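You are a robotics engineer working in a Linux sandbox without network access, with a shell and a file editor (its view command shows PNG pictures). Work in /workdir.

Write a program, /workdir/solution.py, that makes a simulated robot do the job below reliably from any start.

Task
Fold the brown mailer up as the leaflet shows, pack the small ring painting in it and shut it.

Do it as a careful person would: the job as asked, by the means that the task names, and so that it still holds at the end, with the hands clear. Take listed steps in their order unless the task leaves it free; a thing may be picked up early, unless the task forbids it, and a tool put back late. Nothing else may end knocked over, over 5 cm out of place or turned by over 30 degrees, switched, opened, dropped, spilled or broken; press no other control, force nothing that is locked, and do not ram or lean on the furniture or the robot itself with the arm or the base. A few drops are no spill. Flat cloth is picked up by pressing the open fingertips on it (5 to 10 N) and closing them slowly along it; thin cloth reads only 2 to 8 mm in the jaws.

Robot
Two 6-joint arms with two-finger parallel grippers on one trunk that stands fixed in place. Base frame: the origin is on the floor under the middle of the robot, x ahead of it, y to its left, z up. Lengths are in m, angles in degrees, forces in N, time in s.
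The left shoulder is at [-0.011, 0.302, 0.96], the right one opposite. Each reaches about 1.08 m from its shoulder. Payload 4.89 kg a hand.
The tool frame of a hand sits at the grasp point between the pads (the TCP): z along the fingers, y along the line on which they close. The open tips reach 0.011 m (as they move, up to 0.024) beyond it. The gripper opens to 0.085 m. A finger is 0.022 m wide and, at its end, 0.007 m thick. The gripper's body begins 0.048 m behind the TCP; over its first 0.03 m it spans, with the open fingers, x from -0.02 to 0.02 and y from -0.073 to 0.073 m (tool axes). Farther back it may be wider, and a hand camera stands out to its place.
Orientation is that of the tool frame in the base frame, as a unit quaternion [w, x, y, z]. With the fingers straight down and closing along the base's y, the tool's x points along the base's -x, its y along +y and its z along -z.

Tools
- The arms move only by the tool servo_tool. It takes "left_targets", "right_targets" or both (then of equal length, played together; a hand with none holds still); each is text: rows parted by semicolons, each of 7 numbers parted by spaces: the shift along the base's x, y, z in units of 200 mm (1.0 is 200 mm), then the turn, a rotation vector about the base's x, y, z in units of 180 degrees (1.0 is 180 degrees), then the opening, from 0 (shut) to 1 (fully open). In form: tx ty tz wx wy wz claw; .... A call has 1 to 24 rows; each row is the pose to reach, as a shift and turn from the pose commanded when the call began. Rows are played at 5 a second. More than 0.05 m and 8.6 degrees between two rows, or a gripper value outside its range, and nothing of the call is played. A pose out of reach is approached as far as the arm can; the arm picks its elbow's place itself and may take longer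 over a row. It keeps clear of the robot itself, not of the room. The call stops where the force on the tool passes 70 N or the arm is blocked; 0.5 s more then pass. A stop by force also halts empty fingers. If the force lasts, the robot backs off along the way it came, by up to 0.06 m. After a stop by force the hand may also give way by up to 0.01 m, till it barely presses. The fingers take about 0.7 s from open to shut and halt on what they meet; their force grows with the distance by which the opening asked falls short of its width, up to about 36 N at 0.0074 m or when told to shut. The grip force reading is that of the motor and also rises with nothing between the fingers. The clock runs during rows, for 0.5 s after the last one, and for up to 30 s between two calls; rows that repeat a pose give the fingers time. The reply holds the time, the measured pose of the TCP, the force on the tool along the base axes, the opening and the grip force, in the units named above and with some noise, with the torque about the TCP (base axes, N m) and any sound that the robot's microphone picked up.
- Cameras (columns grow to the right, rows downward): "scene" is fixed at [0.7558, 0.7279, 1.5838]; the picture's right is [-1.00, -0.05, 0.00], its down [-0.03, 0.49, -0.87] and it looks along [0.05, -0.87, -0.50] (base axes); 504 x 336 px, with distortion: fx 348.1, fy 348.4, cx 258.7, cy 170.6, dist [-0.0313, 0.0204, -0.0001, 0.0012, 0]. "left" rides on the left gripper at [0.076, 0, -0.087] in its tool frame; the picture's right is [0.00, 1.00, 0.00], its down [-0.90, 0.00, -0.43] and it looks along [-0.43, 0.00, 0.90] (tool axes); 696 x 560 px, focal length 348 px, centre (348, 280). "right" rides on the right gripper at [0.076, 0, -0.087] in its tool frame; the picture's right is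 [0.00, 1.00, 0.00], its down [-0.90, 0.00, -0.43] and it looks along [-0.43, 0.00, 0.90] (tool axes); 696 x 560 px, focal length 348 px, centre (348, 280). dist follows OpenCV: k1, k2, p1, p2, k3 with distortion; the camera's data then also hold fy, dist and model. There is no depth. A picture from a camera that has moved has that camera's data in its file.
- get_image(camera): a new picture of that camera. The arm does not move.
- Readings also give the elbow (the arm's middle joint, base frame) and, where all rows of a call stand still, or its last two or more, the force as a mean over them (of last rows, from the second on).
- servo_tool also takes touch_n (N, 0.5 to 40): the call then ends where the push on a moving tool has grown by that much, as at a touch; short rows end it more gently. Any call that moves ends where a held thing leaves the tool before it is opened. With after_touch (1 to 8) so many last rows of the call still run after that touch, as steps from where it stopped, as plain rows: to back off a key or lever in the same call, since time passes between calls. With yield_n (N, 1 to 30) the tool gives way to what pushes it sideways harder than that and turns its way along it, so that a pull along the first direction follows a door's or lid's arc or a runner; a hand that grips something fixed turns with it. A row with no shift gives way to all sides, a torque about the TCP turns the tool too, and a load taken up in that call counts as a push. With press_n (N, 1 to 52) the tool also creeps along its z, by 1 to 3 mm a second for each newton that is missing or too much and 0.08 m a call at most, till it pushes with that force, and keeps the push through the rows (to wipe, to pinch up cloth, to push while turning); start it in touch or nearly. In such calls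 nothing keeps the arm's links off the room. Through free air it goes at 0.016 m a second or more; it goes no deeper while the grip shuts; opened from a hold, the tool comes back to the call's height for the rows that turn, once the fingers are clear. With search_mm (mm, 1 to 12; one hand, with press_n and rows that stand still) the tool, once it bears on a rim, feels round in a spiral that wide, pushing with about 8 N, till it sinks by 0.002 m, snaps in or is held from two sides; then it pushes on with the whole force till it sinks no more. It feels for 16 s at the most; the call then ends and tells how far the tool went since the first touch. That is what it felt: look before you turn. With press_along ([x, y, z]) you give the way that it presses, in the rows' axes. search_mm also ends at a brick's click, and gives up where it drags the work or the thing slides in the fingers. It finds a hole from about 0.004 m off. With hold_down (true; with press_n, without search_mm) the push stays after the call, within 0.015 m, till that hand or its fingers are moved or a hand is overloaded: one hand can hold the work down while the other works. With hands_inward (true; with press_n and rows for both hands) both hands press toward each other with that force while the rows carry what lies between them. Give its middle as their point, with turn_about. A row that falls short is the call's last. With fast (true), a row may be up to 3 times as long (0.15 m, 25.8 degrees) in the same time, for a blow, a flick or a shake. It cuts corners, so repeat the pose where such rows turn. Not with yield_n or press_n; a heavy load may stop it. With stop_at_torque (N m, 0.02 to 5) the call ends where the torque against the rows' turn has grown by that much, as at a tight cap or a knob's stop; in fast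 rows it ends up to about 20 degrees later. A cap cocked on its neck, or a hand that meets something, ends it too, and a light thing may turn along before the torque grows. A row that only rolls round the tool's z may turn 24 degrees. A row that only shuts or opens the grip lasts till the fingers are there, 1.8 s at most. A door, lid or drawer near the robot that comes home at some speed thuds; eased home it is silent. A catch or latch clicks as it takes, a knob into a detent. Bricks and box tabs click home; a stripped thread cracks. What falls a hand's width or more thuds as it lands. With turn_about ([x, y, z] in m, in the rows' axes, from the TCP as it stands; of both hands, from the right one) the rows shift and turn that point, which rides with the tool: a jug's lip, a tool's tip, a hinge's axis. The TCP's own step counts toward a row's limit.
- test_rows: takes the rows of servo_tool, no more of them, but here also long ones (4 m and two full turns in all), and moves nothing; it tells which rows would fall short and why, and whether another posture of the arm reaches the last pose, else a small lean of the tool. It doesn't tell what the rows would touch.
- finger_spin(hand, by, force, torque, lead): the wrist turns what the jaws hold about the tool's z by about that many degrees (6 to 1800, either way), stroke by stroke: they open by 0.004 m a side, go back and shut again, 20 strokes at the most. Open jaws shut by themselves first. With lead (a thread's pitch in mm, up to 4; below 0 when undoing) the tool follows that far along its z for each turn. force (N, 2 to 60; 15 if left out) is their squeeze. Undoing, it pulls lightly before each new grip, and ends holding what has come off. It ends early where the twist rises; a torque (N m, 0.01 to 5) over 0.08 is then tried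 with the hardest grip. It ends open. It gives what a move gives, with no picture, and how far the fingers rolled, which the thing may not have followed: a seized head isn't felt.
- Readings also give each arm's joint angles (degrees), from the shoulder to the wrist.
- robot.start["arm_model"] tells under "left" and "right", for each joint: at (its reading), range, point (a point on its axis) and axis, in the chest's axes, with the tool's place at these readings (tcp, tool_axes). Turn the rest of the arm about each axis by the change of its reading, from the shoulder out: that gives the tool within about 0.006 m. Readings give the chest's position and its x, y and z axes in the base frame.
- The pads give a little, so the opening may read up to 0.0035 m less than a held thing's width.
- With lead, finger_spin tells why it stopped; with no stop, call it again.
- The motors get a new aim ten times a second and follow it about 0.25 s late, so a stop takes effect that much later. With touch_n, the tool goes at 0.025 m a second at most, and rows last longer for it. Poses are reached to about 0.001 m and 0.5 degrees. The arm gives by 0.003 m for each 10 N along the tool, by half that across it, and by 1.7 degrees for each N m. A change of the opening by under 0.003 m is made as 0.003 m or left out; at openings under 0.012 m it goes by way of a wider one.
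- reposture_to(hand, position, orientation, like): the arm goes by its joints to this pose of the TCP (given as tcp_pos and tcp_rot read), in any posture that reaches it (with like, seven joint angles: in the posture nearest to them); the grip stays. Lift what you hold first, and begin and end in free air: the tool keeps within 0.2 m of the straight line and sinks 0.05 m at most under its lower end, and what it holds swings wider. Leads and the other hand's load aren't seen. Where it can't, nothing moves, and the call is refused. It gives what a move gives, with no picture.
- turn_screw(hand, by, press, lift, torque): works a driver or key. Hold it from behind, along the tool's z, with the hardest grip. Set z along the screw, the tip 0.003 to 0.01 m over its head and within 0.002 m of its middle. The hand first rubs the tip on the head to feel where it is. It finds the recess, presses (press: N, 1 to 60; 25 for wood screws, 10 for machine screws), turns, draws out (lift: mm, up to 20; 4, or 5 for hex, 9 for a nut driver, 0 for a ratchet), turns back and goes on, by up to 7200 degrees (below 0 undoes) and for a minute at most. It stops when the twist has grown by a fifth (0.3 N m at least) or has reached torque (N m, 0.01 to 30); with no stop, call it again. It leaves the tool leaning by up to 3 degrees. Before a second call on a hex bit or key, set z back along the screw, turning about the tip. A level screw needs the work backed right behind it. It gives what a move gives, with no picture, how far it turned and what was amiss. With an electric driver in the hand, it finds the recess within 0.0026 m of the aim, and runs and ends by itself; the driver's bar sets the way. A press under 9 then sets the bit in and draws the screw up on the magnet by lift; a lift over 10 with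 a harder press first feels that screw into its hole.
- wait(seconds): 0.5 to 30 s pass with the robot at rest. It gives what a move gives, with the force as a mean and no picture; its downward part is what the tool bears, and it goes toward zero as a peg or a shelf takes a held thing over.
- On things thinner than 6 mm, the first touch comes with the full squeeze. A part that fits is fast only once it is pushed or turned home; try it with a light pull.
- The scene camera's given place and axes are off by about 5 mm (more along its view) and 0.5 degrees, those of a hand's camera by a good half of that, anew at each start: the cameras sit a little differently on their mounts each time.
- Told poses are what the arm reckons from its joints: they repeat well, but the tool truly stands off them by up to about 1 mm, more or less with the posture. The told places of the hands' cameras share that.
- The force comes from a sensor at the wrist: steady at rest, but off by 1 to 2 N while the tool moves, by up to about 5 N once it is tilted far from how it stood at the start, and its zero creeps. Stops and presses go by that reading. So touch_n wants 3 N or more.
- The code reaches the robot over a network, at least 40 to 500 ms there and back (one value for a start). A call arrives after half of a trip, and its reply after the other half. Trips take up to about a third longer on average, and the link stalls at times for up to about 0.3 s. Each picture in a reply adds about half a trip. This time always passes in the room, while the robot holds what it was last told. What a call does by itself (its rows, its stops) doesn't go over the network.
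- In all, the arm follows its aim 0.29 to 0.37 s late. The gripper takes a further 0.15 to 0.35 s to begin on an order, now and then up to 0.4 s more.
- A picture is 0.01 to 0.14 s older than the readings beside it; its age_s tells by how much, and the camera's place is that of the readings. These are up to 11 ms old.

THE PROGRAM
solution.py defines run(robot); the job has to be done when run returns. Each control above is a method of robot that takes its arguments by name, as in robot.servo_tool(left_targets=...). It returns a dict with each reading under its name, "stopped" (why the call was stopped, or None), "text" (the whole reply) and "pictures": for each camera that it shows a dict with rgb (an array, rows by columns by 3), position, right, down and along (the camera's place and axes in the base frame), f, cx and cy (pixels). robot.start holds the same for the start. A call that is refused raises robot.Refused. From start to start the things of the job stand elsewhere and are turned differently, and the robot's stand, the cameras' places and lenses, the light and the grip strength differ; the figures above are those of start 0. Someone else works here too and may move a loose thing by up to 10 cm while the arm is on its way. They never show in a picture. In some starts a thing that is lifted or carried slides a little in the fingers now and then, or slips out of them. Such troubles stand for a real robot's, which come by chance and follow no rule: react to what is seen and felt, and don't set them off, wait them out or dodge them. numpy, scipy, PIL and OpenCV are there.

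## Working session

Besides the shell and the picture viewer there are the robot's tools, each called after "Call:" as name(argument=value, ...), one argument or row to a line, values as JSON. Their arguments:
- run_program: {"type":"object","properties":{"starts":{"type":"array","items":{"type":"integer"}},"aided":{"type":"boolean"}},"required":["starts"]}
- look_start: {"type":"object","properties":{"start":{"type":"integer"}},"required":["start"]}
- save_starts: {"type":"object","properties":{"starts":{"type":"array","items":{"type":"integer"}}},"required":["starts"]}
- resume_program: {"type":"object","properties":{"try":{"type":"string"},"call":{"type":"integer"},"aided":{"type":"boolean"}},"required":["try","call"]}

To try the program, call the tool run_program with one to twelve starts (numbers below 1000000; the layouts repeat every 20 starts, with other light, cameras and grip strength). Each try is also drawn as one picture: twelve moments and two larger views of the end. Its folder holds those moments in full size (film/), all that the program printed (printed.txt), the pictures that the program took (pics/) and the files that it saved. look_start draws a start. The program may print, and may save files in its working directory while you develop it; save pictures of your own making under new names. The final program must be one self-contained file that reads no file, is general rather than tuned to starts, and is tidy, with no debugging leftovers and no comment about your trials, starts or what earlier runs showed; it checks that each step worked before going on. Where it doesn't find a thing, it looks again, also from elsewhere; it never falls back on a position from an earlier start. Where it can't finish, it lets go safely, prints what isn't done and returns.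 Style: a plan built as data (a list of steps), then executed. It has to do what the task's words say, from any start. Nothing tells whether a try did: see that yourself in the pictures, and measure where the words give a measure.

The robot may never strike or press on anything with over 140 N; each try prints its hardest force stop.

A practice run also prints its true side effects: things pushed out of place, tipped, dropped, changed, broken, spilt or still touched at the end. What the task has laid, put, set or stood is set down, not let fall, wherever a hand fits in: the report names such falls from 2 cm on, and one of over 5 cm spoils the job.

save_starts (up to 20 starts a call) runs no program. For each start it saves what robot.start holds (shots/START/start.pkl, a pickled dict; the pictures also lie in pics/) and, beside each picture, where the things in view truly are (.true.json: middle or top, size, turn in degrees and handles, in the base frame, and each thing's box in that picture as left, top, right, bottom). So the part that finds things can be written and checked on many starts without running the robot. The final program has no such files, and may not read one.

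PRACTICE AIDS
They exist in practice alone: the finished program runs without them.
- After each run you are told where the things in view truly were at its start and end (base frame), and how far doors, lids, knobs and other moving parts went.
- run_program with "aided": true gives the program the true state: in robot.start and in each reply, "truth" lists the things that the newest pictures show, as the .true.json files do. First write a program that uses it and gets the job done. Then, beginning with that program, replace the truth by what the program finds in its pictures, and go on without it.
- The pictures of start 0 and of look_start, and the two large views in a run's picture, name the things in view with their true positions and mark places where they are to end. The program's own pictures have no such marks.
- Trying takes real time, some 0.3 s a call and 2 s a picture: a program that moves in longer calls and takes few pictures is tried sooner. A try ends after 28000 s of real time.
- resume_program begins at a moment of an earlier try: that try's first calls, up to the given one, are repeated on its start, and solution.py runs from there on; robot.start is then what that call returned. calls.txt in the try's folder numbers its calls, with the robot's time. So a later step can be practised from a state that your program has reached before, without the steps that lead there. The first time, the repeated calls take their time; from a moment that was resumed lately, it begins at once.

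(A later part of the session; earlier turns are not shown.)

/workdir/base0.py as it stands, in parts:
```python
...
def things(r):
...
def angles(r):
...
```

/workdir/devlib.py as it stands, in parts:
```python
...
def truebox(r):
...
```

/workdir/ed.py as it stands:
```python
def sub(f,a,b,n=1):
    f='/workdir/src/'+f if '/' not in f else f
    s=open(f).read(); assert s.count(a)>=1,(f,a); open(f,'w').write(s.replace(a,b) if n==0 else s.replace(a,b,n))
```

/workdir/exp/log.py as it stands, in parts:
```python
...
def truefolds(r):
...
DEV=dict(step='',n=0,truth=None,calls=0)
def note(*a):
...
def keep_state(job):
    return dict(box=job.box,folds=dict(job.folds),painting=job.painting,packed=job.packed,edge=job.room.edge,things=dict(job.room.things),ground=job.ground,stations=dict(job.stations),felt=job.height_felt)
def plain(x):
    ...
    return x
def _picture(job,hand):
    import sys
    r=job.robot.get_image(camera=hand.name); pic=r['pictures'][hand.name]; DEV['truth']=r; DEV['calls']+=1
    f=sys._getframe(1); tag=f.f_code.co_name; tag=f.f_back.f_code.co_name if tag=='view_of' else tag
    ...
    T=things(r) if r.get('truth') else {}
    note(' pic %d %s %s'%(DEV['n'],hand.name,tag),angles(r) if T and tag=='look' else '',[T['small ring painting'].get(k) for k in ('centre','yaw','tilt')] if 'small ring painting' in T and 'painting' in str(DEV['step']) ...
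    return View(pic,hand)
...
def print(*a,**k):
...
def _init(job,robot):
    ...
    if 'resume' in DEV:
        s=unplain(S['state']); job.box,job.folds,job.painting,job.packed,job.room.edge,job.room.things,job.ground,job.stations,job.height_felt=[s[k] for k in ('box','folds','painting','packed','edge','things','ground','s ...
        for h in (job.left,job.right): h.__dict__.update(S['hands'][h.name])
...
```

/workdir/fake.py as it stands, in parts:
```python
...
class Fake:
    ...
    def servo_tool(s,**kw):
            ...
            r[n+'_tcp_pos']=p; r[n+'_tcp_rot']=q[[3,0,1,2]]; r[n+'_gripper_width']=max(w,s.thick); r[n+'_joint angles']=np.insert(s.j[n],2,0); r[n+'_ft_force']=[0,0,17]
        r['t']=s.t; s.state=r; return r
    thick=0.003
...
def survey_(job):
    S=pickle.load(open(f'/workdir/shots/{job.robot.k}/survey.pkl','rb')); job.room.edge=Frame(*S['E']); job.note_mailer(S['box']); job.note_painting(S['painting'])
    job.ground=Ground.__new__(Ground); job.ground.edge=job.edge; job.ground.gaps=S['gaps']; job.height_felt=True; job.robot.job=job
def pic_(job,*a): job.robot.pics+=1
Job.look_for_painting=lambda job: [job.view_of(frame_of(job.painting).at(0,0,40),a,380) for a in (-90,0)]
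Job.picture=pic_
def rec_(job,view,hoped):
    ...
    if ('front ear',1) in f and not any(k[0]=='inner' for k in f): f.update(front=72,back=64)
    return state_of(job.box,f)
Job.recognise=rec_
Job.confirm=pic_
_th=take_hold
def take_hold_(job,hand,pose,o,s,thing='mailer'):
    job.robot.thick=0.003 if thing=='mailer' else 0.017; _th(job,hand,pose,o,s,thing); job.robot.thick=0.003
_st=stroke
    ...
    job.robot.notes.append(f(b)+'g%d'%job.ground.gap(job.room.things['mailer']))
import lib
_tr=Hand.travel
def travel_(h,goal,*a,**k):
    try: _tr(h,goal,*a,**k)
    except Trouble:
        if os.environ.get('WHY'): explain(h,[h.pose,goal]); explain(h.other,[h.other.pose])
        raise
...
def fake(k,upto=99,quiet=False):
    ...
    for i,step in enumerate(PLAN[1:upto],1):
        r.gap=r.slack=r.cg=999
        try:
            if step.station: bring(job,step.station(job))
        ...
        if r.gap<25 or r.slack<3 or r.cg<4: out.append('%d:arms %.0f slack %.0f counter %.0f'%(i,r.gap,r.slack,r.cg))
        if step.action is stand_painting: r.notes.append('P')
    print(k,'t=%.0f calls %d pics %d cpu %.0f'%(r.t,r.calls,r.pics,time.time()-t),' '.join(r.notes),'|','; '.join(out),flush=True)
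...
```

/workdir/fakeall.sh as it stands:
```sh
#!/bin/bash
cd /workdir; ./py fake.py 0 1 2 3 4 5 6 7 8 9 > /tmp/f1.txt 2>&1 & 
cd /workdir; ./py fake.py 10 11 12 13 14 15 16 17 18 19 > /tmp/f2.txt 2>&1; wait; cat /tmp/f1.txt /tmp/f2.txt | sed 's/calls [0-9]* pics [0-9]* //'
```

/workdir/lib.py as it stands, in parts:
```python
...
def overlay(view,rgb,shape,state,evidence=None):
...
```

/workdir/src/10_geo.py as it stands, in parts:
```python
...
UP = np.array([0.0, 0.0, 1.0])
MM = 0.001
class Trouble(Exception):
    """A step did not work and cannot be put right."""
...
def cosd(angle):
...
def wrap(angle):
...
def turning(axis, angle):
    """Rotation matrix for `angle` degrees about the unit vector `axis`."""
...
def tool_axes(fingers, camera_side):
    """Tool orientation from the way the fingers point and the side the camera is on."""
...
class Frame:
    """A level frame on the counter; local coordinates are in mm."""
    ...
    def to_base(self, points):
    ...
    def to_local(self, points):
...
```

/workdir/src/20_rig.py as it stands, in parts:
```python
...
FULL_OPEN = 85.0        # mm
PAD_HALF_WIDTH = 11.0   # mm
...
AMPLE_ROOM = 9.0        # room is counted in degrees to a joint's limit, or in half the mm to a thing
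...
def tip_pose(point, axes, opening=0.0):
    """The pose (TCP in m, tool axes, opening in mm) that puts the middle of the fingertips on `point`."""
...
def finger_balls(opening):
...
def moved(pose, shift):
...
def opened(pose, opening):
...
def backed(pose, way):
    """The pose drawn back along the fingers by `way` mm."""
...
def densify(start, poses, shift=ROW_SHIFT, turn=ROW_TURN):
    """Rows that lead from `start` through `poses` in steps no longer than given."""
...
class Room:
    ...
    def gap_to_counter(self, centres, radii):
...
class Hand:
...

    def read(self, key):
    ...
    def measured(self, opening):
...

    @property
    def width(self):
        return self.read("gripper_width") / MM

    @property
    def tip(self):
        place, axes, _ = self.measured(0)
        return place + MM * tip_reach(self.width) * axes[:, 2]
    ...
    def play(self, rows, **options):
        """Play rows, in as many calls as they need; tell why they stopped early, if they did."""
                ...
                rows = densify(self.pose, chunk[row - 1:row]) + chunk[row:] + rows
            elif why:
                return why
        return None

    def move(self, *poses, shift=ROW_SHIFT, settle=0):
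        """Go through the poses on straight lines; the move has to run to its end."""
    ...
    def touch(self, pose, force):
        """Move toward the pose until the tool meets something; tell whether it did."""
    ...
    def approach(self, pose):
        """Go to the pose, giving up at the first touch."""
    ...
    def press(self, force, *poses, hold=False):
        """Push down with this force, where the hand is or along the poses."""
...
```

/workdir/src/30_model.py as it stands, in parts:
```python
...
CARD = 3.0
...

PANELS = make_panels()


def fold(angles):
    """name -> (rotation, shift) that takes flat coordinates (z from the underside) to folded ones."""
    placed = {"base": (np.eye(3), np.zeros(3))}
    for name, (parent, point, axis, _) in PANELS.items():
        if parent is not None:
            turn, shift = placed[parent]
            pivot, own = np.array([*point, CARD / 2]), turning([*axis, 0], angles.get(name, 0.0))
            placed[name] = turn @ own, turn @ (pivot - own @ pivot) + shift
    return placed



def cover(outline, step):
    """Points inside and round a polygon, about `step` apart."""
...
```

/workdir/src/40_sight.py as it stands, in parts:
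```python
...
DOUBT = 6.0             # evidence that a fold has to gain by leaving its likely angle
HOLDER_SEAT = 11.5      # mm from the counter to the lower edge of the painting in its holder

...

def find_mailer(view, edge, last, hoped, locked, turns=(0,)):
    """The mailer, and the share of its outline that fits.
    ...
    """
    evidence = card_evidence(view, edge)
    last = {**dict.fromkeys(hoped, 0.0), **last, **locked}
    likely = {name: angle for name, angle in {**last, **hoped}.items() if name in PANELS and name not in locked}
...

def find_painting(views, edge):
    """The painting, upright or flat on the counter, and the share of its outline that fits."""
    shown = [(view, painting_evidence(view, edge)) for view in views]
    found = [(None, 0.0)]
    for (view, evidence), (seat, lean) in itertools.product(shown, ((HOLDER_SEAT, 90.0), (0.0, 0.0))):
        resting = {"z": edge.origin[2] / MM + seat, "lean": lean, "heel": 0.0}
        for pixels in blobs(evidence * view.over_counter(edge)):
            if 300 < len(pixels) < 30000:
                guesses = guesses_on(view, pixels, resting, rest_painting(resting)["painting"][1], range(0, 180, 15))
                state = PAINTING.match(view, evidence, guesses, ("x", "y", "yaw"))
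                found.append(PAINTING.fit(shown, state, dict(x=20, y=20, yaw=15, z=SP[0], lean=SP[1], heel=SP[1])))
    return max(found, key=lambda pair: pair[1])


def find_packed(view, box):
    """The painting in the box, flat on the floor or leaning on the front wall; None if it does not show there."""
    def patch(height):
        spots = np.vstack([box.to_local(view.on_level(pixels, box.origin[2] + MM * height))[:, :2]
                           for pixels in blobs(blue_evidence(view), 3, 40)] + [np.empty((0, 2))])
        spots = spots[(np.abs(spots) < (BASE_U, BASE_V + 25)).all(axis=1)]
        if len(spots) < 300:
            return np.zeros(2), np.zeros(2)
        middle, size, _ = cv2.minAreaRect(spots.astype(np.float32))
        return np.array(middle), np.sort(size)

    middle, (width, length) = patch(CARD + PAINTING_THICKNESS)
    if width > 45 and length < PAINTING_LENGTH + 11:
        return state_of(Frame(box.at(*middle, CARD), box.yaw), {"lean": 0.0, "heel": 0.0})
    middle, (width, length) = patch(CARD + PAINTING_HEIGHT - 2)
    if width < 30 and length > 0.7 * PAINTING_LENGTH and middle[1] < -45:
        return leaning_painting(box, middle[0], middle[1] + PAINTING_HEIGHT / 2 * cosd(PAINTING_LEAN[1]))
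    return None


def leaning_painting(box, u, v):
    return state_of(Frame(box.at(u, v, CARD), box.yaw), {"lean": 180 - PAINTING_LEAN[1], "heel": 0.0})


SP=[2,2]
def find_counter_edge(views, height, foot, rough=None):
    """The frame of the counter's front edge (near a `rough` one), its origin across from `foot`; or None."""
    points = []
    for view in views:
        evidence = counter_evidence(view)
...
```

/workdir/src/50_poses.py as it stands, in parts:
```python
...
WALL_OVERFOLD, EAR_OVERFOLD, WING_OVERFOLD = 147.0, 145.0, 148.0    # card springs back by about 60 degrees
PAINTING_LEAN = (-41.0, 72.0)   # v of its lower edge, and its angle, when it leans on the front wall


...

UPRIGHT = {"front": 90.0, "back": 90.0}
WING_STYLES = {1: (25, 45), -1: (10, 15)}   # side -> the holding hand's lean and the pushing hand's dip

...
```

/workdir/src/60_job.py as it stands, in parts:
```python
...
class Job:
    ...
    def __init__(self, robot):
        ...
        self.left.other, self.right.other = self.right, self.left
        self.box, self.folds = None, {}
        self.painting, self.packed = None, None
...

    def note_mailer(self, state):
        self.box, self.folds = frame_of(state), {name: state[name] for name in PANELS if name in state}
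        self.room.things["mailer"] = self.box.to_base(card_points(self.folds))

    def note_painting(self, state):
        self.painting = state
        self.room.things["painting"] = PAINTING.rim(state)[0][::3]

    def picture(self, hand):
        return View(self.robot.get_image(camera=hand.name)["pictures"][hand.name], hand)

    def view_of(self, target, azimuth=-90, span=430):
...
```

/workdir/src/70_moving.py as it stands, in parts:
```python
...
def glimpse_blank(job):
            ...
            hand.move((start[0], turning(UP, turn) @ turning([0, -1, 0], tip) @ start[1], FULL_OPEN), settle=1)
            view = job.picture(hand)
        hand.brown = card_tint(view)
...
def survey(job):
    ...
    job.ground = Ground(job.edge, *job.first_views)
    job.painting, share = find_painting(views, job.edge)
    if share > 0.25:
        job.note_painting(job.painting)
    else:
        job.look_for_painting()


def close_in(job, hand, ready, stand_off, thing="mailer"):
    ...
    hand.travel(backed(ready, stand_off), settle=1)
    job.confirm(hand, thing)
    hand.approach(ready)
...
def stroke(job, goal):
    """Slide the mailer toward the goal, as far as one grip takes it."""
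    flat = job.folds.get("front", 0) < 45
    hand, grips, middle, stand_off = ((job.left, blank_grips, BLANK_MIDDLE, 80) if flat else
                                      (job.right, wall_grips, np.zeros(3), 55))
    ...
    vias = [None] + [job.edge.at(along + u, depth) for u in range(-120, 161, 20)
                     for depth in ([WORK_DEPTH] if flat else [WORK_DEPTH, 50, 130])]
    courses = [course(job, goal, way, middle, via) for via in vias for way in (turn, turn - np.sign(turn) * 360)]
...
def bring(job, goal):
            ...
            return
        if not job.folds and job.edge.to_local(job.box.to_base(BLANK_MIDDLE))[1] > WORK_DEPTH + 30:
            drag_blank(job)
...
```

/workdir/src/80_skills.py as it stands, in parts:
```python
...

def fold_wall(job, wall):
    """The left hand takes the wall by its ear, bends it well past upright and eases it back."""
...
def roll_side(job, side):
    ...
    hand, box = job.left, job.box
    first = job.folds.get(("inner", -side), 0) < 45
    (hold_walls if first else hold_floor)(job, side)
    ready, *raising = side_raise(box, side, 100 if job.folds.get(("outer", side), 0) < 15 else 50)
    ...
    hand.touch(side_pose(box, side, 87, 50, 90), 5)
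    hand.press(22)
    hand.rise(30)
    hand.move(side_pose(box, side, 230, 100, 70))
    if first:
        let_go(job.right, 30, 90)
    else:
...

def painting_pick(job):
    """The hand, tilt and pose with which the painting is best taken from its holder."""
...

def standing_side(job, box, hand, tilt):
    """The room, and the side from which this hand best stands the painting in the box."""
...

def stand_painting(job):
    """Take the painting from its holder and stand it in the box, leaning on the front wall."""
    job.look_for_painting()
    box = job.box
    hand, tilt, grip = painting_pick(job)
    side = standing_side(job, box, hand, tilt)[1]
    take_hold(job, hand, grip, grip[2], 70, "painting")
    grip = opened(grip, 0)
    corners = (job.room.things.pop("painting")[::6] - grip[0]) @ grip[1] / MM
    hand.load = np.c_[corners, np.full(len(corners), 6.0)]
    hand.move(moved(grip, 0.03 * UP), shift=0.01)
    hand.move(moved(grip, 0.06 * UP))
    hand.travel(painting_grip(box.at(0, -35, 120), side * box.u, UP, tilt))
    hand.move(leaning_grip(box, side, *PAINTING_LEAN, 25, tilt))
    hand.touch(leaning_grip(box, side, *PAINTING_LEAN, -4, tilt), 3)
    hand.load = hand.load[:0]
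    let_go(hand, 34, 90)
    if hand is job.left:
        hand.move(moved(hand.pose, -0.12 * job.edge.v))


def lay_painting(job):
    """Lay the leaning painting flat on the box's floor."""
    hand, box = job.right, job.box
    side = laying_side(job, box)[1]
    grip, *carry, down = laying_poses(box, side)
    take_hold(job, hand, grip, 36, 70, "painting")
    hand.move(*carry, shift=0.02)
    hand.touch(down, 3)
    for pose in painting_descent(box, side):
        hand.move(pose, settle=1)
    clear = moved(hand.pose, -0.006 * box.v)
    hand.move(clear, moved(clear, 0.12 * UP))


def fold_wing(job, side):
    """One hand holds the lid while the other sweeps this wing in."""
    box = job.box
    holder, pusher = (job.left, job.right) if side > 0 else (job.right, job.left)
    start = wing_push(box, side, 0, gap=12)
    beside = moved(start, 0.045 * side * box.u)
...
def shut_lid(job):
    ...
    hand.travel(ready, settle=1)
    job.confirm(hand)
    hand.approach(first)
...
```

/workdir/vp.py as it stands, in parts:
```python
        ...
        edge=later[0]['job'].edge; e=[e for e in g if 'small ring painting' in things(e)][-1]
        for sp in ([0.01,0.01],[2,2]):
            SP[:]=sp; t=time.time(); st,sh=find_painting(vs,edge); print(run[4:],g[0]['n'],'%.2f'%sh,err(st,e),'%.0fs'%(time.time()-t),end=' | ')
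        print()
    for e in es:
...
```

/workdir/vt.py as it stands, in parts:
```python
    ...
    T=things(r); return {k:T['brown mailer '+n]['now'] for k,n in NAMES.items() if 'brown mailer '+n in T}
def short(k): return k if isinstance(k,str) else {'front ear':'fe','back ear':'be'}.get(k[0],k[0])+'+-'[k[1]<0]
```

```bash
cd /workdir && cat > e_.py <<'E'
from ed import *
s=open('src/40_sight.py').read()
a=s.index('def find_painting'); b=s.index('def find_packed')
s=s[:a]+'''def find_painting(views, edge):
    """The painting, and the share of its outline that fits: in its holder, or else upright or flat on the counter."""
    shown = [(view, painting_evidence(view, edge)) for view in views]
    rests = ((HOLDER_SEAT, 90.0, {}), (0.0, 90.0, {"heel": 5, "z": 1}), (0.0, 0.0, {"lean": 5}))
    found = [(0.0, None, 0.0)]
    for (view, evidence), (seat, lean, free) in itertools.product(shown, rests):
        resting = {"z": edge.origin[2] / MM + seat, "lean": lean, "heel": 0.0}
        for pixels in blobs(evidence * view.over_counter(edge)):
            if 300 < len(pixels) < 30000:
                guesses = guesses_on(view, pixels, resting, rest_painting(resting)["painting"][1], range(0, 180, 15))
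                state = PAINTING.match(view, evidence, guesses, ("x", "y", "yaw"))
                state, share = PAINTING.fit(shown, state, dict(x=20, y=20, yaw=15, **free))
                found.append((share - 0.15 * bool(free), state, share))
    return max(found, key=lambda option: option[0])[1:]


'''+s[b:]
s=s.replace("SP=[2,2]\n","")
open('src/40_sight.py','w').write(s)
sub('/workdir/vp.py','''        for sp in ([0.01,0.01],[2,2]):
            SP[:]=sp; t''','''        if 1:
            t''')
sub('/workdir/vp.py','''end=' | ')
        print()''','''end=' | ')''')
E
./py e_.py; ./py vp.py 085_start8 085_start0 085_start4 084_start10 085_start11 085_start13; cat > t.py <<'E'
from vt import *
e=load('084_start10')[31]; print(e['n'],e['step'])
e=[x for x in load('084_start10') if x['n']==31][0]
v=View(e['pic'],e['H']); ev=blue_evidence(v)
im=overlay(v,e['pic']['rgb'],None,None); im[ev>0]=(0,255,0); cv2.imwrite('v/p.png',im[60:360,150:550])
E
./py t.py
```

```text
start8 0 0.37 [ 1.4 -1.4 -0.6] y-0.5 l90/90 h0.0 1s | start8 26 0.48 [ 2.6 -3.   0.1] y-0.3 l90/90 h0.0 1s |    packed 7 None;   packed 8 [1.7 4.2 0.9] y0.1 l108/66 h0.0;   packed 9 [1.  2.1 0.5] y-0.2 l0/0 h0.0;
start0 0 0.50 [ 1.  -0.8 -0.5] y-0.3 l90/90 h0.0 2s | start0 26 0.59 [ 0.1 -0.5 -0.5] y0.1 l90/90 h0.0 1s |    packed 7 None;   packed 8 [ 1.7 -0.9 -0.1] y0.1 l108/71 h0.0;   packed 9 [1.9 1.  0.5] y0.1 l0/0 h0.0;
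start4 0 0.31 [-1.4 -0.4  1.4] y-0.4 l90/90 h0.0 2s | start4 32 0.39 [ 0.3 -1.1  0.3] y-0.6 l90/90 h0.0 1s |    packed 7 None;   packed 8 [0.9 3.  0.9] y-0.2 l108/67 h0.0;   packed 9 [0.3 0.2 0.5] y-0.2 l0/0 h0.0;
start10 28 0.37 [ 0.6 -1.5 -0.5] y0.1 l90/90 h0.0 1s |    packed 7 None;   packed 8 None;   packed 9 [-2.6  0.9  0.5] y0.8 l0/180 h0.0;
start11 0 0.39 [-3.4 -2.9  4.9] y0.8 l90/90 h0.0 1s | start11 26 0.46 [-0.2 -4.6 -0.9] y-0.1 l90/90 h0.0 1s | start11 30 0.70 [-0.6 -2.6 -4.1] y-0.0 l90/90 h-7.6 1s |    packed 7 None;
start13 0 0.50 [-0.2 -1.   0.1] y-1.1 l90/90 h0.0 2s | start13 26 0.54 [-0.3 -2.3 -0. ] y-0.4 l90/90 h0.0 1s | start13 30 0.65 [-0.4 -1.  -0. ] y0.1 l90/90 h0.0 1s |    packed 7 None;Traceback (most recent call last):
  File "/workdir/t.py", line 2, in <module>
    e=load('084_start10')[31]; print(e['n'],e['step'])
      ~~~~~~~~~~~~~~~~~~~^^^^
IndexError: list index out of range
```

View /workdir/v/p.png

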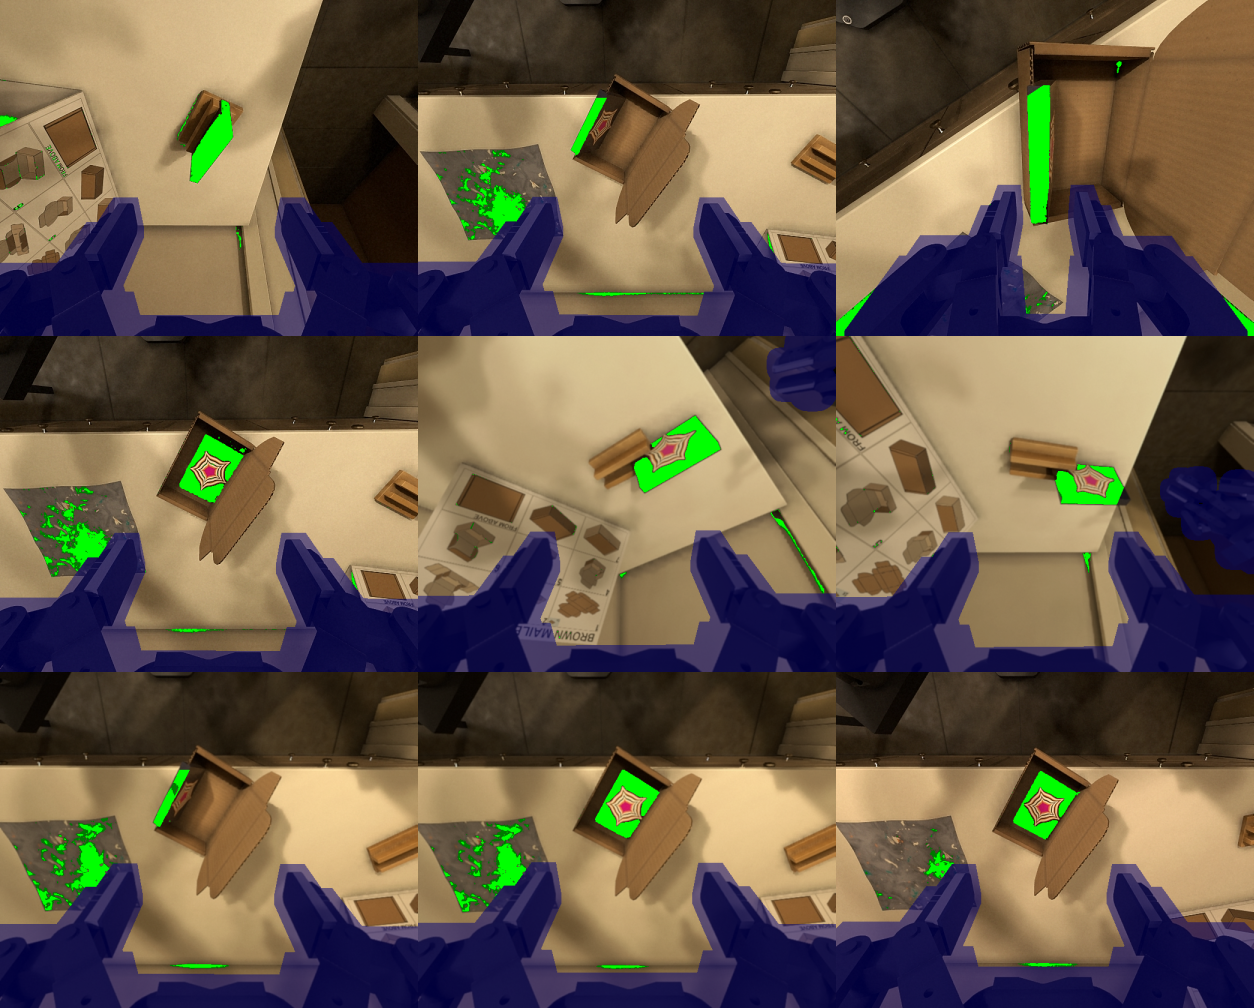

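```bash
cd /workdir && sed -i 2d t.py && ./py t.py && echo ok
```

```text
ok
```

View /workdir/v/p.png

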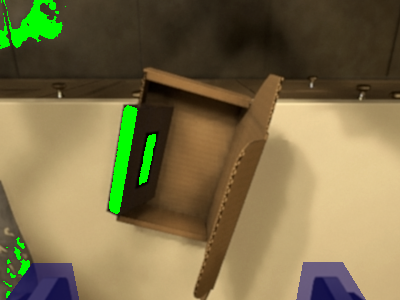

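```bash
cd /workdir && cat > e_.py <<'E'
from ed import *
s=open('src/40_sight.py').read()
a=s.index('def find_packed'); b=s.index('def leaning_painting')
s=s[:a]+'''def find_packed(view, box):
    """The painting in the box, leaning on the front wall or flat on the floor; None if it does not show there."""
    def spots(pixels, height):
        return box.to_local(view.on_level(pixels, box.origin[2] + MM * height))[:, :2].astype(np.float32)

    patches = [pixels for pixels in blobs(blue_evidence(view), 3, 40)
               if len(pixels) > 100 and (np.abs(spots(pixels, WALL).mean(axis=0)) < (BASE_U, BASE_V + 25)).all()]
    if not patches:
        return None
    (u, v), size, _ = cv2.minAreaRect(spots(patches[0], PAINTING_HEIGHT))
    if min(size) < 30 and max(size) > 0.7 * PAINTING_LENGTH and v < -45:
        return leaning_painting(box, u, v + PAINTING_HEIGHT / 2 * cosd(PAINTING_LEAN[1]))
    (u, v), size, _ = cv2.minAreaRect(spots(np.vstack(patches), CARD + PAINTING_THICKNESS))
    if min(size) > 45 and max(size) < PAINTING_LENGTH + 11:
        return state_of(Frame(box.at(u, v, CARD), box.yaw), {"lean": 0.0, "heel": 0.0})
    return None


def agreement(view, evidence, shape, state):
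    """The share of the shape's silhouette that has the thing just inside it and something else just outside."""
    chosen, pixels, normals = shape.silhouette(view, state)
    depths = (shape.rim(state)[0][chosen] - view.told_place) @ view.told_axes[:, 2]
    steps = normals * (6 * MM * view.focal / np.maximum(depths, 0.05))[:, None]
    inside, outside = sample(evidence, pixels - steps), sample(evidence, pixels + steps)
    shown = (inside != 0) & (outside != 0)
    return ((inside - outside)[shown] > 1).mean() if shown.sum() > 30 else 1.0


'''+s[b:]
s=s.replace('''HOLDER_SEAT =''','''PAINTING_LEAN = (-41.0, 72.0)   # v of its lower edge, and its angle, when it leans on the box's front wall
HOLDER_SEAT =''',1)
open('src/40_sight.py','w').write(s)
sub('50_poses.py','''PAINTING_LEAN = (-41.0, 72.0)   # v of its lower edge, and its angle, when it leans on the front wall
''','')

# ---- job
s=open('src/60_job.py').read()
a=s.index('        self.box, self.folds = None'); b=s.index('    @property')
s=s[:a]+'''        self.box, self.folds, self.locked, self.painting = None, {}, {}, None
        self.ground, self.first_views, self.height_felt = None, None, False
        self.stations = {}
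        self.wary = True    # whether to glance at a thing before a hand closes in on it

'''+s[b:]
s=s.replace('''    def note_mailer(self, state):
        self.box, self.folds = frame_of(state), {name: state[name] for name in PANELS if name in state}
''','''    @property
    def flat(self):
        return self.folds.get("front", 0) < 45

    def note_mailer(self, state):
        self.box, self.folds = frame_of(state), {name: state[name] for name in PANELS if state.get(name, 0) > 8}
''')
s=s.replace('''        self.painting = state
        self.room.things["painting"] = PAINTING.rim(state)[0][::3]
''','''        self.painting = state
        self.room.things["painting"] = PAINTING.rim(state)[0][::3]

    def packed(self):
        return np.abs(self.box.to_local(frame_of(self.painting).origin)[:2]).max() < BASE_V + 10
''')
a=s.index('    def picture')
s=s[:a]+'''    def picture(self):
        return View(self.robot.get_image(camera="right")["pictures"]["right"], self.right)

    def view_of(self, target, azimuth=-90, span=430, slants=(18, 30, 42)):
        """A picture of the target, from as near to this azimuth (from the counter's edge) as the arm gets."""
        for turn, slant, more in sorted(itertools.product(range(-120, 121, 15), slants, (0, 100, 200)),
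                                        key=lambda option: abs(option[0]) + 3 * option[1] + option[2]):
            pose = vantage(target, self.edge.yaw + azimuth + turn, slant, span + more)
            if self.right.room_at([pose], self.left.joints, in_air=True) > 5 and self.right.route(pose):
                self.right.travel(pose, settle=1)
                self.left.busy = self.right.busy = False
                return self.picture()
        raise Trouble("the right hand's camera cannot get a view")

    def mailer_evidence(self, view):
        evidence = card_evidence(view, self.edge)
        if self.painting and self.painting["lean"] > 45 and self.packed():
            evidence *= 1 - cv2.dilate(PAINTING.mask(view, self.painting), np.ones((15, 15), np.uint8))
        return evidence

    def recognise(self, view, hoped):
        """Note the mailer as the picture shows it, with or without the folds `hoped` for; tell whether it does."""
        for turns in ((0,), range(-60, 61, 20)):
            state, share = find_mailer(view, self.mailer_evidence(view), state_of(self.box, self.folds),
                                       hoped, self.locked, turns)
            if share > 0.55:
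                self.note_mailer(state)
                return True
        return False

    def look(self, hoped=None):
        """Find the mailer anew, from elsewhere and farther off if need be; return the picture that shows it."""
        middle = self.room.things["mailer"].mean(axis=0)
        for azimuth, span in ((-90, 430), (-45, 430), (-135, 430), (-90, 560)):
            view = self.view_of(middle, azimuth, span)
            if self.recognise(view, hoped or {}):
                return view
        raise Trouble("the mailer is not to be seen")

    def look_for_painting(self):
        """Find the painting outside the box, near where it was last or else along the counter."""
        here = self.edge.to_local(self.box.origin)[0]
        spots = [painting_pose(self.painting)[0]] if self.painting else []
        for spot in spots + [self.edge.at(here + along, 150) for along in (-250, -500, 0, 300, 550)]:
            for _ in range(2):
                state, share = find_painting([self.view_of(spot, azimuth, 380) for azimuth in (-90, 0)], self.edge)
                if share > 0.25:
                    return self.note_painting(state)
                if share < 0.1:
                    break
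                spot = painting_pose(state)[0]
        raise Trouble("the painting is not to be seen")

    def confirm(self, thing="mailer"):
        """Glance at the thing before a hand closes in: it has to lie where it was seen."""
        if self.wary and thing:
            view = self.picture()
            if (agreement(view, self.mailer_evidence(view), MAILER, state_of(self.box, self.folds))
                    if thing == "mailer" else
                    agreement(view, painting_evidence(view, self.edge), PAINTING, self.painting)) < 0.22:
                raise Trouble(f"the {thing} is no longer where it was")
'''
open('src/60_job.py','w').write(s)
sub('40_sight.py','''def find_mailer(view, edge, last, hoped, locked, turns=(0,)):''','''def find_mailer(view, evidence, last, hoped, locked, turns):''')
sub('40_sight.py','''    evidence = card_evidence(view, edge)
    last = {''','''    last = {''')
sub('70_moving.py','view = job.picture(hand)','view = job.picture()')
sub('70_moving.py','''    job.painting, share = find_painting(views, job.edge)
    if share > 0.25:
        job.note_painting(job.painting)
    else:
        job.look_for_painting()
''','''    painting, share = find_painting(views, job.edge)
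    job.painting = painting if share > 0.1 else None
    if share > 0.25:
        job.note_painting(painting)
    else:
        job.look_for_painting()
''')
sub('70_moving.py','job.confirm(hand, thing)','job.confirm(thing)')
sub('70_moving.py','job.confirm(hand)','job.confirm()')
sub('80_skills.py','job.confirm(hand)','job.confirm()')
sub('70_moving.py','''    flat = job.folds.get("front", 0) < 45
    hand, grips, middle, stand_off = ((job.left, blank_grips, BLANK_MIDDLE, 80) if flat else''','''    hand, grips, middle, stand_off = ((job.left, blank_grips, BLANK_MIDDLE, 80) if job.flat else''')
sub('70_moving.py','[WORK_DEPTH] if flat else','[WORK_DEPTH] if job.flat else')
sub('70_moving.py','if not job.folds and job.edge','if job.flat and job.edge')
sub('20_rig.py','''            elif why:
                return why
''','''            elif why:
                if "left the tool" in why:
                    self.load = self.load[:0]
                return why
''')

# ---- skills
sub('80_skills.py','''    first = job.folds.get(("inner", -side), 0) < 45
''','''    first = not job.locked
''')
sub('80_skills.py','''    hand.press(22)
    hand.rise(30)
''','''    hand.press(22)
    if "click" in hand.sounds:
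        job.locked |= side_wall(side)
    hand.rise(30)
''')
s=open('src/80_skills.py').read()
a=s.index('def painting_pick'); b=s.index('def standing_side')
s=s[:a]+'''def painting_pick(job, box=None):
    """The hand, tilt and pose with which the painting is best taken, to be stood in the box if that is given."""
    middle, axes = painting_pose(job.painting)
    standing = {(hand, tilt): standing_side(job, box, hand, tilt)[0] if box else np.inf
                for hand in (job.right, job.left) for tilt in range(20, 81, 10)}

    def option(holding, along, up, skew):
        hand, tilt = holding
        pose = painting_grip(middle, turning(up, skew) @ along, up, tilt, min(FULL_OPEN, 50 + 1.5 * abs(skew)))
        fingers = finger_balls(pose[2])
        room = min(standing[holding], hand.room_at([backed(pose, 70), pose, moved(pose, 0.06 * UP)]),
                   job.room.gap_to_counter(pose[0] + MM * fingers[:, :3] @ pose[1].T, fingers[:, 3]))
        return (3 * min(room, AMPLE_ROOM) - abs(skew) - abs(tilt - 40) / 8 - 2 * (hand is job.left),
                room, hand, tilt, pose)

    ups = [up for up in (axes[:, 1], -axes[:, 1]) if up[2] > -0.5]
    skews = range(-24, 25, 4) if job.painting["lean"] > 45 else [0]
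    _, room, *pick = max((option(*choice) for choice in itertools.product(
        standing, (axes[:, 0], -axes[:, 0]), ups, skews)), key=lambda found: found[0])
    if room < 1:
        raise Trouble("the painting is out of reach")
    return pick


def draw_painting(job):
    """Lying flat, the painting is too wide for the fingers: two fingertips draw it till it overhangs the edge."""
    edge, rim = job.edge, job.edge.to_local(PAINTING.rim(job.painting)[0])
    along, depth, _ = edge.to_local(painting_pose(job.painting)[0])
    behind = rim[np.abs(np.abs(rim[:, 0] - along) - 28) < 6, 1].max() + PAD_HALF_WIDTH

    def stroke_with(pitch, camera):
        return [tip_pose(edge.at(along, v, height), tool_axes(dipping(edge.v, pitch), camera * edge.v), 50)
                for v, height in ((behind + 20, 90), (behind + 20, 7), (behind - depth + OVERHANG_DEPTH, 7))]

    hand, poses = max(((hand, stroke_with(pitch, camera)) for hand in (job.right, job.left)
                       for pitch in (90, 75, 60) for camera in (-1, 1)),
                      key=lambda option: min(AMPLE_ROOM, option[0].room_at(option[1])))
    hand.travel(poses[0])
    hand.approach(poses[1])
    hand.move(poses[2], shift=0.012)
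    clear = moved(hand.pose, 0.008 * edge.v)
    hand.move(clear, moved(clear, 0.12 * UP))


'''+s[b:]
a=s.index('def stand_painting'); b=s.index('def fold_wing')
s=s[:a]+'''def stand_painting(job):
    """Take the painting from its holder, or from where it has slipped to, and stand it against the front wall."""
    job.look_for_painting()
    for _ in range(4):
        if job.painting["lean"] > 45 or job.edge.to_local(painting_pose(job.painting)[0])[1] < OVERHANG_DEPTH + 6:
            break
        draw_painting(job)
        job.look_for_painting()
    box = job.box
    hand, tilt, grip = painting_pick(job, box)
    side = standing_side(job, box, hand, tilt)[1]
    take_hold(job, hand, grip, grip[2], 70, "painting")
    corners = (job.room.things.pop("painting")[::6] - grip[0]) @ grip[1] / MM
    hand.load = np.c_[corners, np.full(len(corners), 6.0)]
    hand.move(moved(hand.pose, 0.03 * UP), shift=0.01)
    hand.move(moved(hand.pose, 0.03 * UP))
    hand.travel(painting_grip(box.at(0, -35, 120), side * box.u, UP, tilt))
    hand.move(leaning_grip(box, side, *PAINTING_LEAN, 25, tilt))
    hand.touch(leaning_grip(box, side, *PAINTING_LEAN, -4, tilt), 3)
    hand.load = hand.load[:0]
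    job.note_painting(leaning_painting(box, 0, -47))
    let_go(hand, 34, 90)
    if hand is job.left:
        hand.move(moved(hand.pose, -0.12 * job.edge.v))


def lay_painting(job):
    """Lay the leaning painting flat on the box's floor."""
    if job.painting["lean"] < 45:
        return
    hand, box = job.right, job.box
    side = laying_side(job, box)[1]
    middle, axes = painting_pose(job.painting)
    _, *carry, down = laying_poses(box, side)
    take_hold(job, hand, painting_grip(middle, side * box.u, axes[:, 1], 0), 40, 70, "packed painting")
    hand.move(*carry, shift=0.02)
    hand.touch(down, 3)
    if hand.width < PAINTING_THICKNESS / 2:
        raise Trouble("the painting has slipped from the fingers")
    for pose in painting_descent(box, side):
        hand.move(pose, settle=1)
    clear = moved(hand.pose, -0.006 * box.v)
    hand.move(clear, moved(clear, 0.12 * UP))


'''+s[b:]
s=s.replace('''def fold_wall(job, wall):''','''OVERHANG_DEPTH = 16.0   # mm from the counter's edge to the middle of a painting that is to be pinched there


def fold_wall(job, wall):''',1)
s=s.replace('''    hand, box = job.right, job.box
    hand.travel(backed(opened(flap_pinch(box, 0, 0), 36), 70))
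    take_hold(job, job.left, tray_hold(box), 24, 60)
    take_hold(job, hand, flap_pinch(box, 0, 0), 36, 70)
    hand.move(*[flap_pinch(box, -18 * min(1, 1.5 * part), 104 * part) for part in np.arange(1, 15) / 14], settle=6)
''','''    hand, box, start = job.right, job.box, job.folds.get("flap", 0.0)
    hand.travel(backed(opened(flap_pinch(box, 0, start), 36), 70))
    take_hold(job, job.left, tray_hold(box), 24, 60)
    take_hold(job, hand, flap_pinch(box, 0, start), 36, 70)
    hand.move(*[flap_pinch(box, -18 * min(1, 1.5 * part), start + (104 - start) * part)
                for part in np.arange(1, 15) / 14], settle=6)
''')
open('src/80_skills.py','w').write(s)
sub('60_job.py','''        if self.wary and thing:
            view = self.picture()
            if (agreement(view, self.mailer_evidence(view), MAILER, state_of(self.box, self.folds))
                    if thing == "mailer" else
                    agreement(view, painting_evidence(view, self.edge), PAINTING, self.painting)) < 0.22:
                raise Trouble(f"the {thing} is no longer where it was")
''','''        if not self.wary:
            return
        view = self.picture()
        if thing == "painting" and not self.packed():
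            share = agreement(view, painting_evidence(view, self.edge), PAINTING, self.painting)
        else:
            share = agreement(view, self.mailer_evidence(view), MAILER, state_of(self.box, self.folds))
        if share < 0.22:
            raise Trouble(f"the {thing} is no longer where it was")
''')
sub('80_skills.py','40, 70, "packed painting")','40, 70, "painting")')
sub('50_poses.py','''WING_STYLES =''','''WING_STYLES =''')
E
./py e_.py; cat > src/90_plan.py <<'E'


# ---------------------------------------------------------------- checks

def surveyed(job, _):
    return "painting" in job.room.things


def creased(job, folds):
    """The picture shows these panels at about these angles."""
    job.look(folds)
    return all(abs(job.folds.get(name, 0) - angle) < 20 for name, angle in folds.items())


def locked(job, folds):
    """The wall's tabs have clicked into the floor, and the picture shows the box so."""
    job.look(folds)
    return folds.keys() <= job.locked.keys()


def painting_inside(job, _):
    state = find_packed(job.look(), job.box)
    if state:
        job.note_painting(state)
    return state is not None


def painting_flat(job, _):
    return painting_inside(job, _) and job.painting["lean"] < 45


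def lid_down(job, folds):
    """From above a lid that stands ajar looks shut, so the camera also looks from the side."""
    job.look(folds)
    view = job.view_of(job.box.at(0, 0, WALL), job.box.yaw - job.edge.yaw - 180, 380, (54, 66))
    return job.recognise(view, folds) and job.folds.get("lid", 0) > 84


# ---------------------------------------------------------------- the plan

# The mailer is brought to the step's `station`; `folds` are the angles that its panels have once the step is done.
Step = namedtuple("Step", "name station action arguments check folds", defaults=({},))

PLAN = [
    Step("find the mailer and the painting", None, survey, (), surveyed),
    Step("draw the blank to the counter's edge", None, drag_blank, (), creased),
    Step("fold the front wall up", folding_station, fold_wall, ("front",), creased, {"front": 82.0}),
    Step("fold the back wall up", folding_station, fold_wall, ("back",), creased, {"back": 80.0}),
    Step("fold the first two ears in", folding_station, fold_ears, (1,), creased, ears(1)),
    Step("fold the other two ears in", turned_station, fold_ears, (-1,), creased, ears(-1)),
    Step("roll the first side wall over and lock it", turned_station, roll_side, (-1,), locked, side_wall(-1)),
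    Step("roll the other side wall over and lock it", folding_station, roll_side, (1,), locked, side_wall(1)),
    Step("stand the painting in the box", closing_station, stand_painting, (), painting_inside),
    Step("lay the painting flat", None, lay_painting, (), painting_flat),
    Step("fold one wing of the lid in", closing_station, fold_wing, (1,), creased, {("wing", 1): 84.0}),
    Step("fold the other wing in", closing_station, fold_wing, (-1,), creased, {("wing", -1): 84.0}),
    Step("fold the flap", closing_station, fold_flap, (), creased, {"flap": 55.0}),
    Step("shut the lid", closing_station, shut_lid, (), lid_down, {"lid": 90.0, "flap": 90.0}),
]
TRIES = 4


def withdraw(job):
    """The hands that are at work set down what they carry, let go and draw back."""
    for hand in (job.left, job.right):
        if hand.busy:
            hand.pose = hand.measured(hand.pose[2])
            if len(hand.load):
                hand.touch(moved(hand.pose, -0.25 * UP), 5)
                hand.load = hand.load[:0]
            hand.grip(min(FULL_OPEN, hand.width + 20))
            hand.play(densify(hand.pose, [backed(hand.pose, 80)]))
            hand.busy = False


def carry_out(job, step):
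    """Do the step and see that it worked, trying again if it did not; tell whether it is done."""
    for attempt in range(TRIES):
        job.wary = attempt == 0
        try:
            withdraw(job)
            if attempt and step.check(job, step.folds):
                return True
            if step.station:
                bring(job, step.station(job))
            step.action(job, *step.arguments)
            if step.check(job, step.folds):
                return True
            print(f"{step.name}: it has not worked")
        except (Trouble, job.robot.Refused) as trouble:
            print(f"{step.name}: {trouble}")
    return False


def run(robot):
    job = Job(robot)
    for number, step in enumerate(PLAN):
        if not carry_out(job, step):
            withdraw(job)
            print("Not done: " + "; ".join(left.name for left in PLAN[number:]))
            return
    print("The mailer is folded, packed and shut.")
E
cat > e_.py <<'E'
from ed import *
sub('50_poses.py','''UPRIGHT = {"front": 90.0, "back": 90.0}
''','')
sub('30_model.py','''PANELS = make_panels()
''','''PANELS = make_panels()
UPRIGHT = {"front": 90.0, "back": 90.0}


def ears(side):
    return {("front ear", side): 80.0, ("back ear", side): 80.0}


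def side_wall(side):
    return {(name, side): 90.0 for name in ("outer", "top", "inner", "front ear", "back ear")} | UPRIGHT
''')
sub('30_model.py','''    return placed



def''','''    return placed


def''')
f='/workdir/exp/log.py'
sub(f,"packed=job.packed,","locked=dict(job.locked),")
sub(f,"def _picture(job,hand):\n    import sys\n","def _picture(job):\n    import sys\n    hand=job.right\n")
sub(f,"job.painting,job.packed,job.room.edge","job.painting,job.locked,job.room.edge")
sub(f,"'painting','packed','edge'","'painting','locked','edge'")
E
./py e_.py; ./py vp.py 084_start10 085_start4
```

```text
start10 28 0.37 [ 0.6 -1.5 -0.5] y0.1 l90/90 h0.0 1s |    packed 7 None;   packed 8 [-1.8 -1.2  0.9] y-1.0 l108/113 h0.0;   packed 9 [-2.6  0.9  0.5] y0.8 l0/180 h0.0;
start4 0 0.31 [-1.4 -0.4  1.4] y-0.4 l90/90 h0.0 2s | start4 32 0.39 [ 0.3 -1.1  0.3] y-0.6 l90/90 h0.0 1s |    packed 7 None;   packed 8 [0.5 3.  0.9] y-0.2 l108/67 h0.0;   packed 9 [0.3 0.2 0.5] y-0.2 l0/0 h0.0;
```

```bash
cd /workdir && cat > e_.py <<'E'
from ed import *
sub('90_plan.py','''def creased(job, folds):''','''def overhanging(job, _):
    job.look()
    return job.height_felt and job.edge.to_local(job.box.to_base(BLANK_MIDDLE))[1] < WORK_DEPTH + 30


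def creased(job, folds):''')
sub('90_plan.py','drag_blank, (), creased)','drag_blank, (), overhanging)')
f='/workdir/exp/log.py'
s=open(f).read()
s=s.replace("""    note(' pic %d %s %s'%(DEV['n'],hand.name,tag),angles(r) if T and tag=='look' else '',[T['small ring painting'].get(k) for k in ('centre','yaw','tilt')] if 'small ring painting' in T and 'painting' in str(DEV['step']) else ''); DEV['n']+=1""",
"""    note(' pic %d %s'%(DEV['n'],tag),angles(r) if T and tag=='look' and DEV.get('angles') else ''); DEV['n']+=1""")
s+='''
def short(k): return k if isinstance(k,str) else {'front ear':'fe','back ear':'be'}.get(k[0],k[0])+'+-'[k[1]<0]
def _T():
    r=DEV['truth']; return things(r) if r and r.get('truth') else {}
_find_mailer=find_mailer
def find_mailer(view,evidence,last,hoped,locked,turns):
    st,share=_find_mailer(view,evidence,last,hoped,locked,turns); txt=''; tf={}
    if 'brown mailer' in _T():
        b=truebox(DEV['truth']); tf=truefolds(DEV['truth']); txt='err %s y%.1f'%(b.to_local(frame_of(st).origin).round(1),wrap(st['yaw']-b.yaw))
    note('  SEE %.0f%%'%(100*share),txt,'moved %s y%.0f'%(frame_of(last).to_local(frame_of(st).origin)[:2].round(0),wrap(st['yaw']-last['yaw'])),
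         ' '.join('%s %.0f%s'%(short(k),a,'/%.0f'%tf[k] if k in tf else '') for k,a in st.items() if k in PANELS and k not in locked))
    return st,share
_agreement=agreement
def agreement(*a):
    x=_agreement(*a); note('  AGREE %.0f%%'%(100*x)); return x
def _perr(st):
    p=_T().get('small ring painting')
    return None if st is None else 'lean %.0f heel %.0f'%(st['lean'],st['heel'])+(' err %s y%.1f tilt %s'%(Frame(p['centre'],p['yaw']).to_local(painting_pose(st)[0]).round(1),wrap(2*(st['yaw']-p['yaw']))/2,p['tilt']) if p else '')
_find_painting,_find_packed=find_painting,find_packed
def find_painting(*a):
    st,share=_find_painting(*a); note('  PAINT %.0f%%'%(100*share),_perr(st)); return st,share
def find_packed(*a):
    st=_find_packed(*a); note('  PACKED',_perr(st)); return st
'''
open(f,'w').write(s)
s=open('/workdir/fake.py').read()
s=s.replace("Job.look_for_painting=lambda job: [job.view_of(frame_of(job.painting).at(0,0,40),a,380) for a in (-90,0)]","Job.look_for_painting=lambda job: [job.view_of(painting_pose(job.painting)[0],a,380) for a in (-90,0)]")
s=s.replace("job.note_painting(S['painting'])","job.note_painting({**S['painting'],'heel':0.0})")
s=s.replace("    return state_of(job.box,f)\n","    job.note_mailer(state_of(job.box,f)); return True\n")
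s=s.replace("r['t']=s.t; s.state=r","r['heard']='click'; r['t']=s.t; s.state=r")
s=s.replace("_th(job,hand,pose,o,s,thing); job.robot.thick=0.003","_th(job,hand,pose,o,s,thing)")
s=s.replace("        r.gap=r.slack=r.cg=999\n","        r.gap=r.slack=r.cg=999; r.thick=0.003\n")
s=s.replace("        if step.action is stand_painting: r.notes.append('P')","        if step.action is stand_painting: r.notes.append('P%s'%r.pick)\n        if step.action is lay_painting: job.note_painting(state_of(job.box,dict(lean=0,heel=0)))\n        if step.action is shut_lid: job.view_of(job.box.at(0, 0, WALL), job.box.yaw - job.edge.yaw - 180, 380, (54, 66))")
s=s.replace("import lib\n","import lib\n_pp=painting_pick\ndef pp_(job,box=None):\n    x=_pp(job,box); job.robot.pick='%s%d/%d'%(x[0].name[0],x[1],x[2][2]); return x\nlib.painting_pick=pp_\n")
open('/workdir/fake.py','w').write(s)
E
./py e_.py; cat > sg.sh <<'E'
#!/bin/bash
# sg.sh run... : what was seen, a line for each run
for r in "$@"; do echo "== $r"; grep "STEP\|SEE\|AGREE\|PAINT\|PACKED\|PRINT" /workdir/runs/$r/log.txt | sed 's/STEP \([0-9]*\) .* calls \([0-9]*\)/#\1@\2/; s/AGREE /g/; s/SEE //; s/  */ /g; s/\[ /[/g; s/moved \[-\?[0-2]\. -\?[0-2]\.\] y-\?[01]//; s/lean 90 heel 0//' | tr -d '\n' | sed 's/  */ /g'; echo; done
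E
chmod +x sg.sh; time ./fakeall.sh
```

```text
0 t=562 cpu 6 (-51,70,-90)g93 (-51,69,90)g67 (-51,69,-90)g143 (128,70,60)g126 Pr60/62 | 12:arms 18 slack 24 counter 38
1 t=570 cpu 7 (39,44,-64)g62 (25,69,-90)g86 (25,69,90)g43 (25,69,-90)g137 (85,70,60)g192 Pr40/50 | 12:arms 18 slack 21 counter 38
2 t=581 cpu 7 (14,32,-50)g99 (26,70,-90)g149 (26,70,90)g124 (26,70,-90)g218 (146,70,60)g209 Pr40/50 | 12:arms 19 slack 26 counter 38
3 t=581 cpu 7 (56,31,-48)g118 (20,70,-90)g140 (20,70,90)g97 (20,70,-90)g193 (140,70,60)g213 Pr40/50 | 12:arms 19 slack 25 counter 38
4 t=613 cpu 7 (62,25,40)g107 (35,13,-14)g119 (19,49,-69)g112 (25,70,-90)g101 (25,70,90)g142 (25,70,-90)g238 (115,70,60)g190 Pr40/50 | 12:arms 19 slack 23 counter 38
5 t=577 cpu 6 (69,32,-49)g95 (22,70,-90)g103 (22,70,90)g59 (22,70,-89)g156 (172,70,60)g183 Pr40/50 | 12:arms 16 slack 27 counter 38
6 t=592 cpu 7 (-7,19,-29)g68 (-10,49,-69)g38 (-2,69,-90)g26 (-2,69,90)g114 (-2,69,-90)g210 (87,70,60)g116 Pr40/50 | 12:arms 19 slack 21 counter 38
7 t=585 cpu 7 (0,50,-69)g98 (10,70,-90)g114 (10,70,90)g87 (10,70,-90)g183 (100,69,60)g203 Pr40/50 | 12:arms 19 slack 22 counter 38
8 t=573 cpu 7 (-62,70,-90)g87 (-62,70,90)g75 (-62,70,-90)g168 (117,69,60)g87 Pl60/50 | 12:arms 18 slack 23 counter 38
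9 t=21 cpu 6  | FAIL 2 fold the front wall up: the left arm finds no way to where it is needed
10 t=556 cpu 6 (68,69,90)g195 (68,69,-90)g265 (158,70,75)g160 Pr40/50 | 12:arms 15 slack 27 counter 38
11 t=563 cpu 6 (13,70,-90)g112 (13,70,90)g151 (13,70,-90)g238 (103,70,60)g201 Pl50/50 | 12:arms 19 slack 22 counter 38
12 t=599 cpu 8 (67,22,-35)g48 (39,49,-69)g60 (31,70,-90)g82 (31,70,90)g40 (31,70,-90)g133 (91,70,60)g174 Pl40/50 | 12:arms 19 slack 21 counter 38
13 t=574 cpu 6 (-67,70,-90)g94 (-67,70,90)g108 (-67,70,-90)g187 (112,69,60)g95 Pl70/85 | 12:arms 17 slack 23 counter 38
14 t=580 cpu 7 (28,32,-49)g62 (14,70,-90)g105 (14,69,90)g62 (14,69,-90)g156 (164,70,60)g189 Pr40/50 | 12:arms 18 slack 28 counter 38
15 t=566 cpu 6 (28,70,-90)g110 (28,70,90)g73 (28,70,-90)g159 (148,70,60)g205 Pr40/56 | 12:arms 19 slack 26 counter 38
16 t=596 cpu 7 (49,22,-34)g149 (28,49,-69)g139 (24,70,-90)g136 (24,70,90)g136 (24,70,-90)g216 (114,70,60)g236 Pl60/50 | 12:arms 17 slack 23 counter 38
17 t=573 cpu 6 (-63,49,-69)g115 (-52,69,-90)g126 (-52,69,90)g114 (-52,69,-90)g209 (97,70,60)g156 Pr40/50 | 12:arms 20 slack 22 counter 38
18 t=73 cpu 2 (46,49,-69)g86 (35,69,-90)g106 | FAIL 3 fold the back wall up: the left arm finds no way to where it is needed
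19 t=602 cpu 8 (69,13,11)g113 (30,22,-35)g48 (14,49,-69)g73 (13,70,-90)g104 (13,70,90)g61 (13,70,-90)g155 (193,70,60)g216 Pr40/50 | 12:arms 18 slack 24 counter 38
real	1m7.796s
user	2m9.729s
sys	0m0.135s
```

```bash
cd /workdir && WHY=1 ./py fake.py 18 9
```

```text
  0 [  47. -320.  280.] [35.  1. 82. 83. 90. 35.] slack 80 self 298 (29, 7) counter 423 stand 478 air 80
  1 [ 168. -128.    2.] [ 62.  62.  91. 243. 137. -90.] slack 30 self 73 (20, 2) counter 158 stand -2 air -1
  0 [239. 130. 298.] [-16.   1.  80.  80.  90. -16.] slack 78 self 298 (7, 29) counter 264 stand 539 air 78
18 t=73 calls 36 pics 8 cpu 2 (46,49,-69)g86 (35,69,-90)g106 | FAIL 3 fold the back wall up: the left arm finds no way to where it is needed
  0 [164. -75. 332.] [ 3. -4. 79. 75. 90.  3.] slack 77 self 227 (26, 25) counter 378 stand 543 air 77
  1 [ 566. -146.    2.] [ 64.  66.  42.  18. 157. -90.] slack 13 self 111 (19, 1) counter 132 stand 158 air 13
  0 [ 515. -109.  269.] [24.  2. 83. 85. 90. 24.] slack 80 self 227 (25, 26) counter 325 stand 503 air 80
9 t=21 calls 11 pics 2 cpu 6  | FAIL 2 fold the front wall up: the left arm finds no way to where it is needed
```

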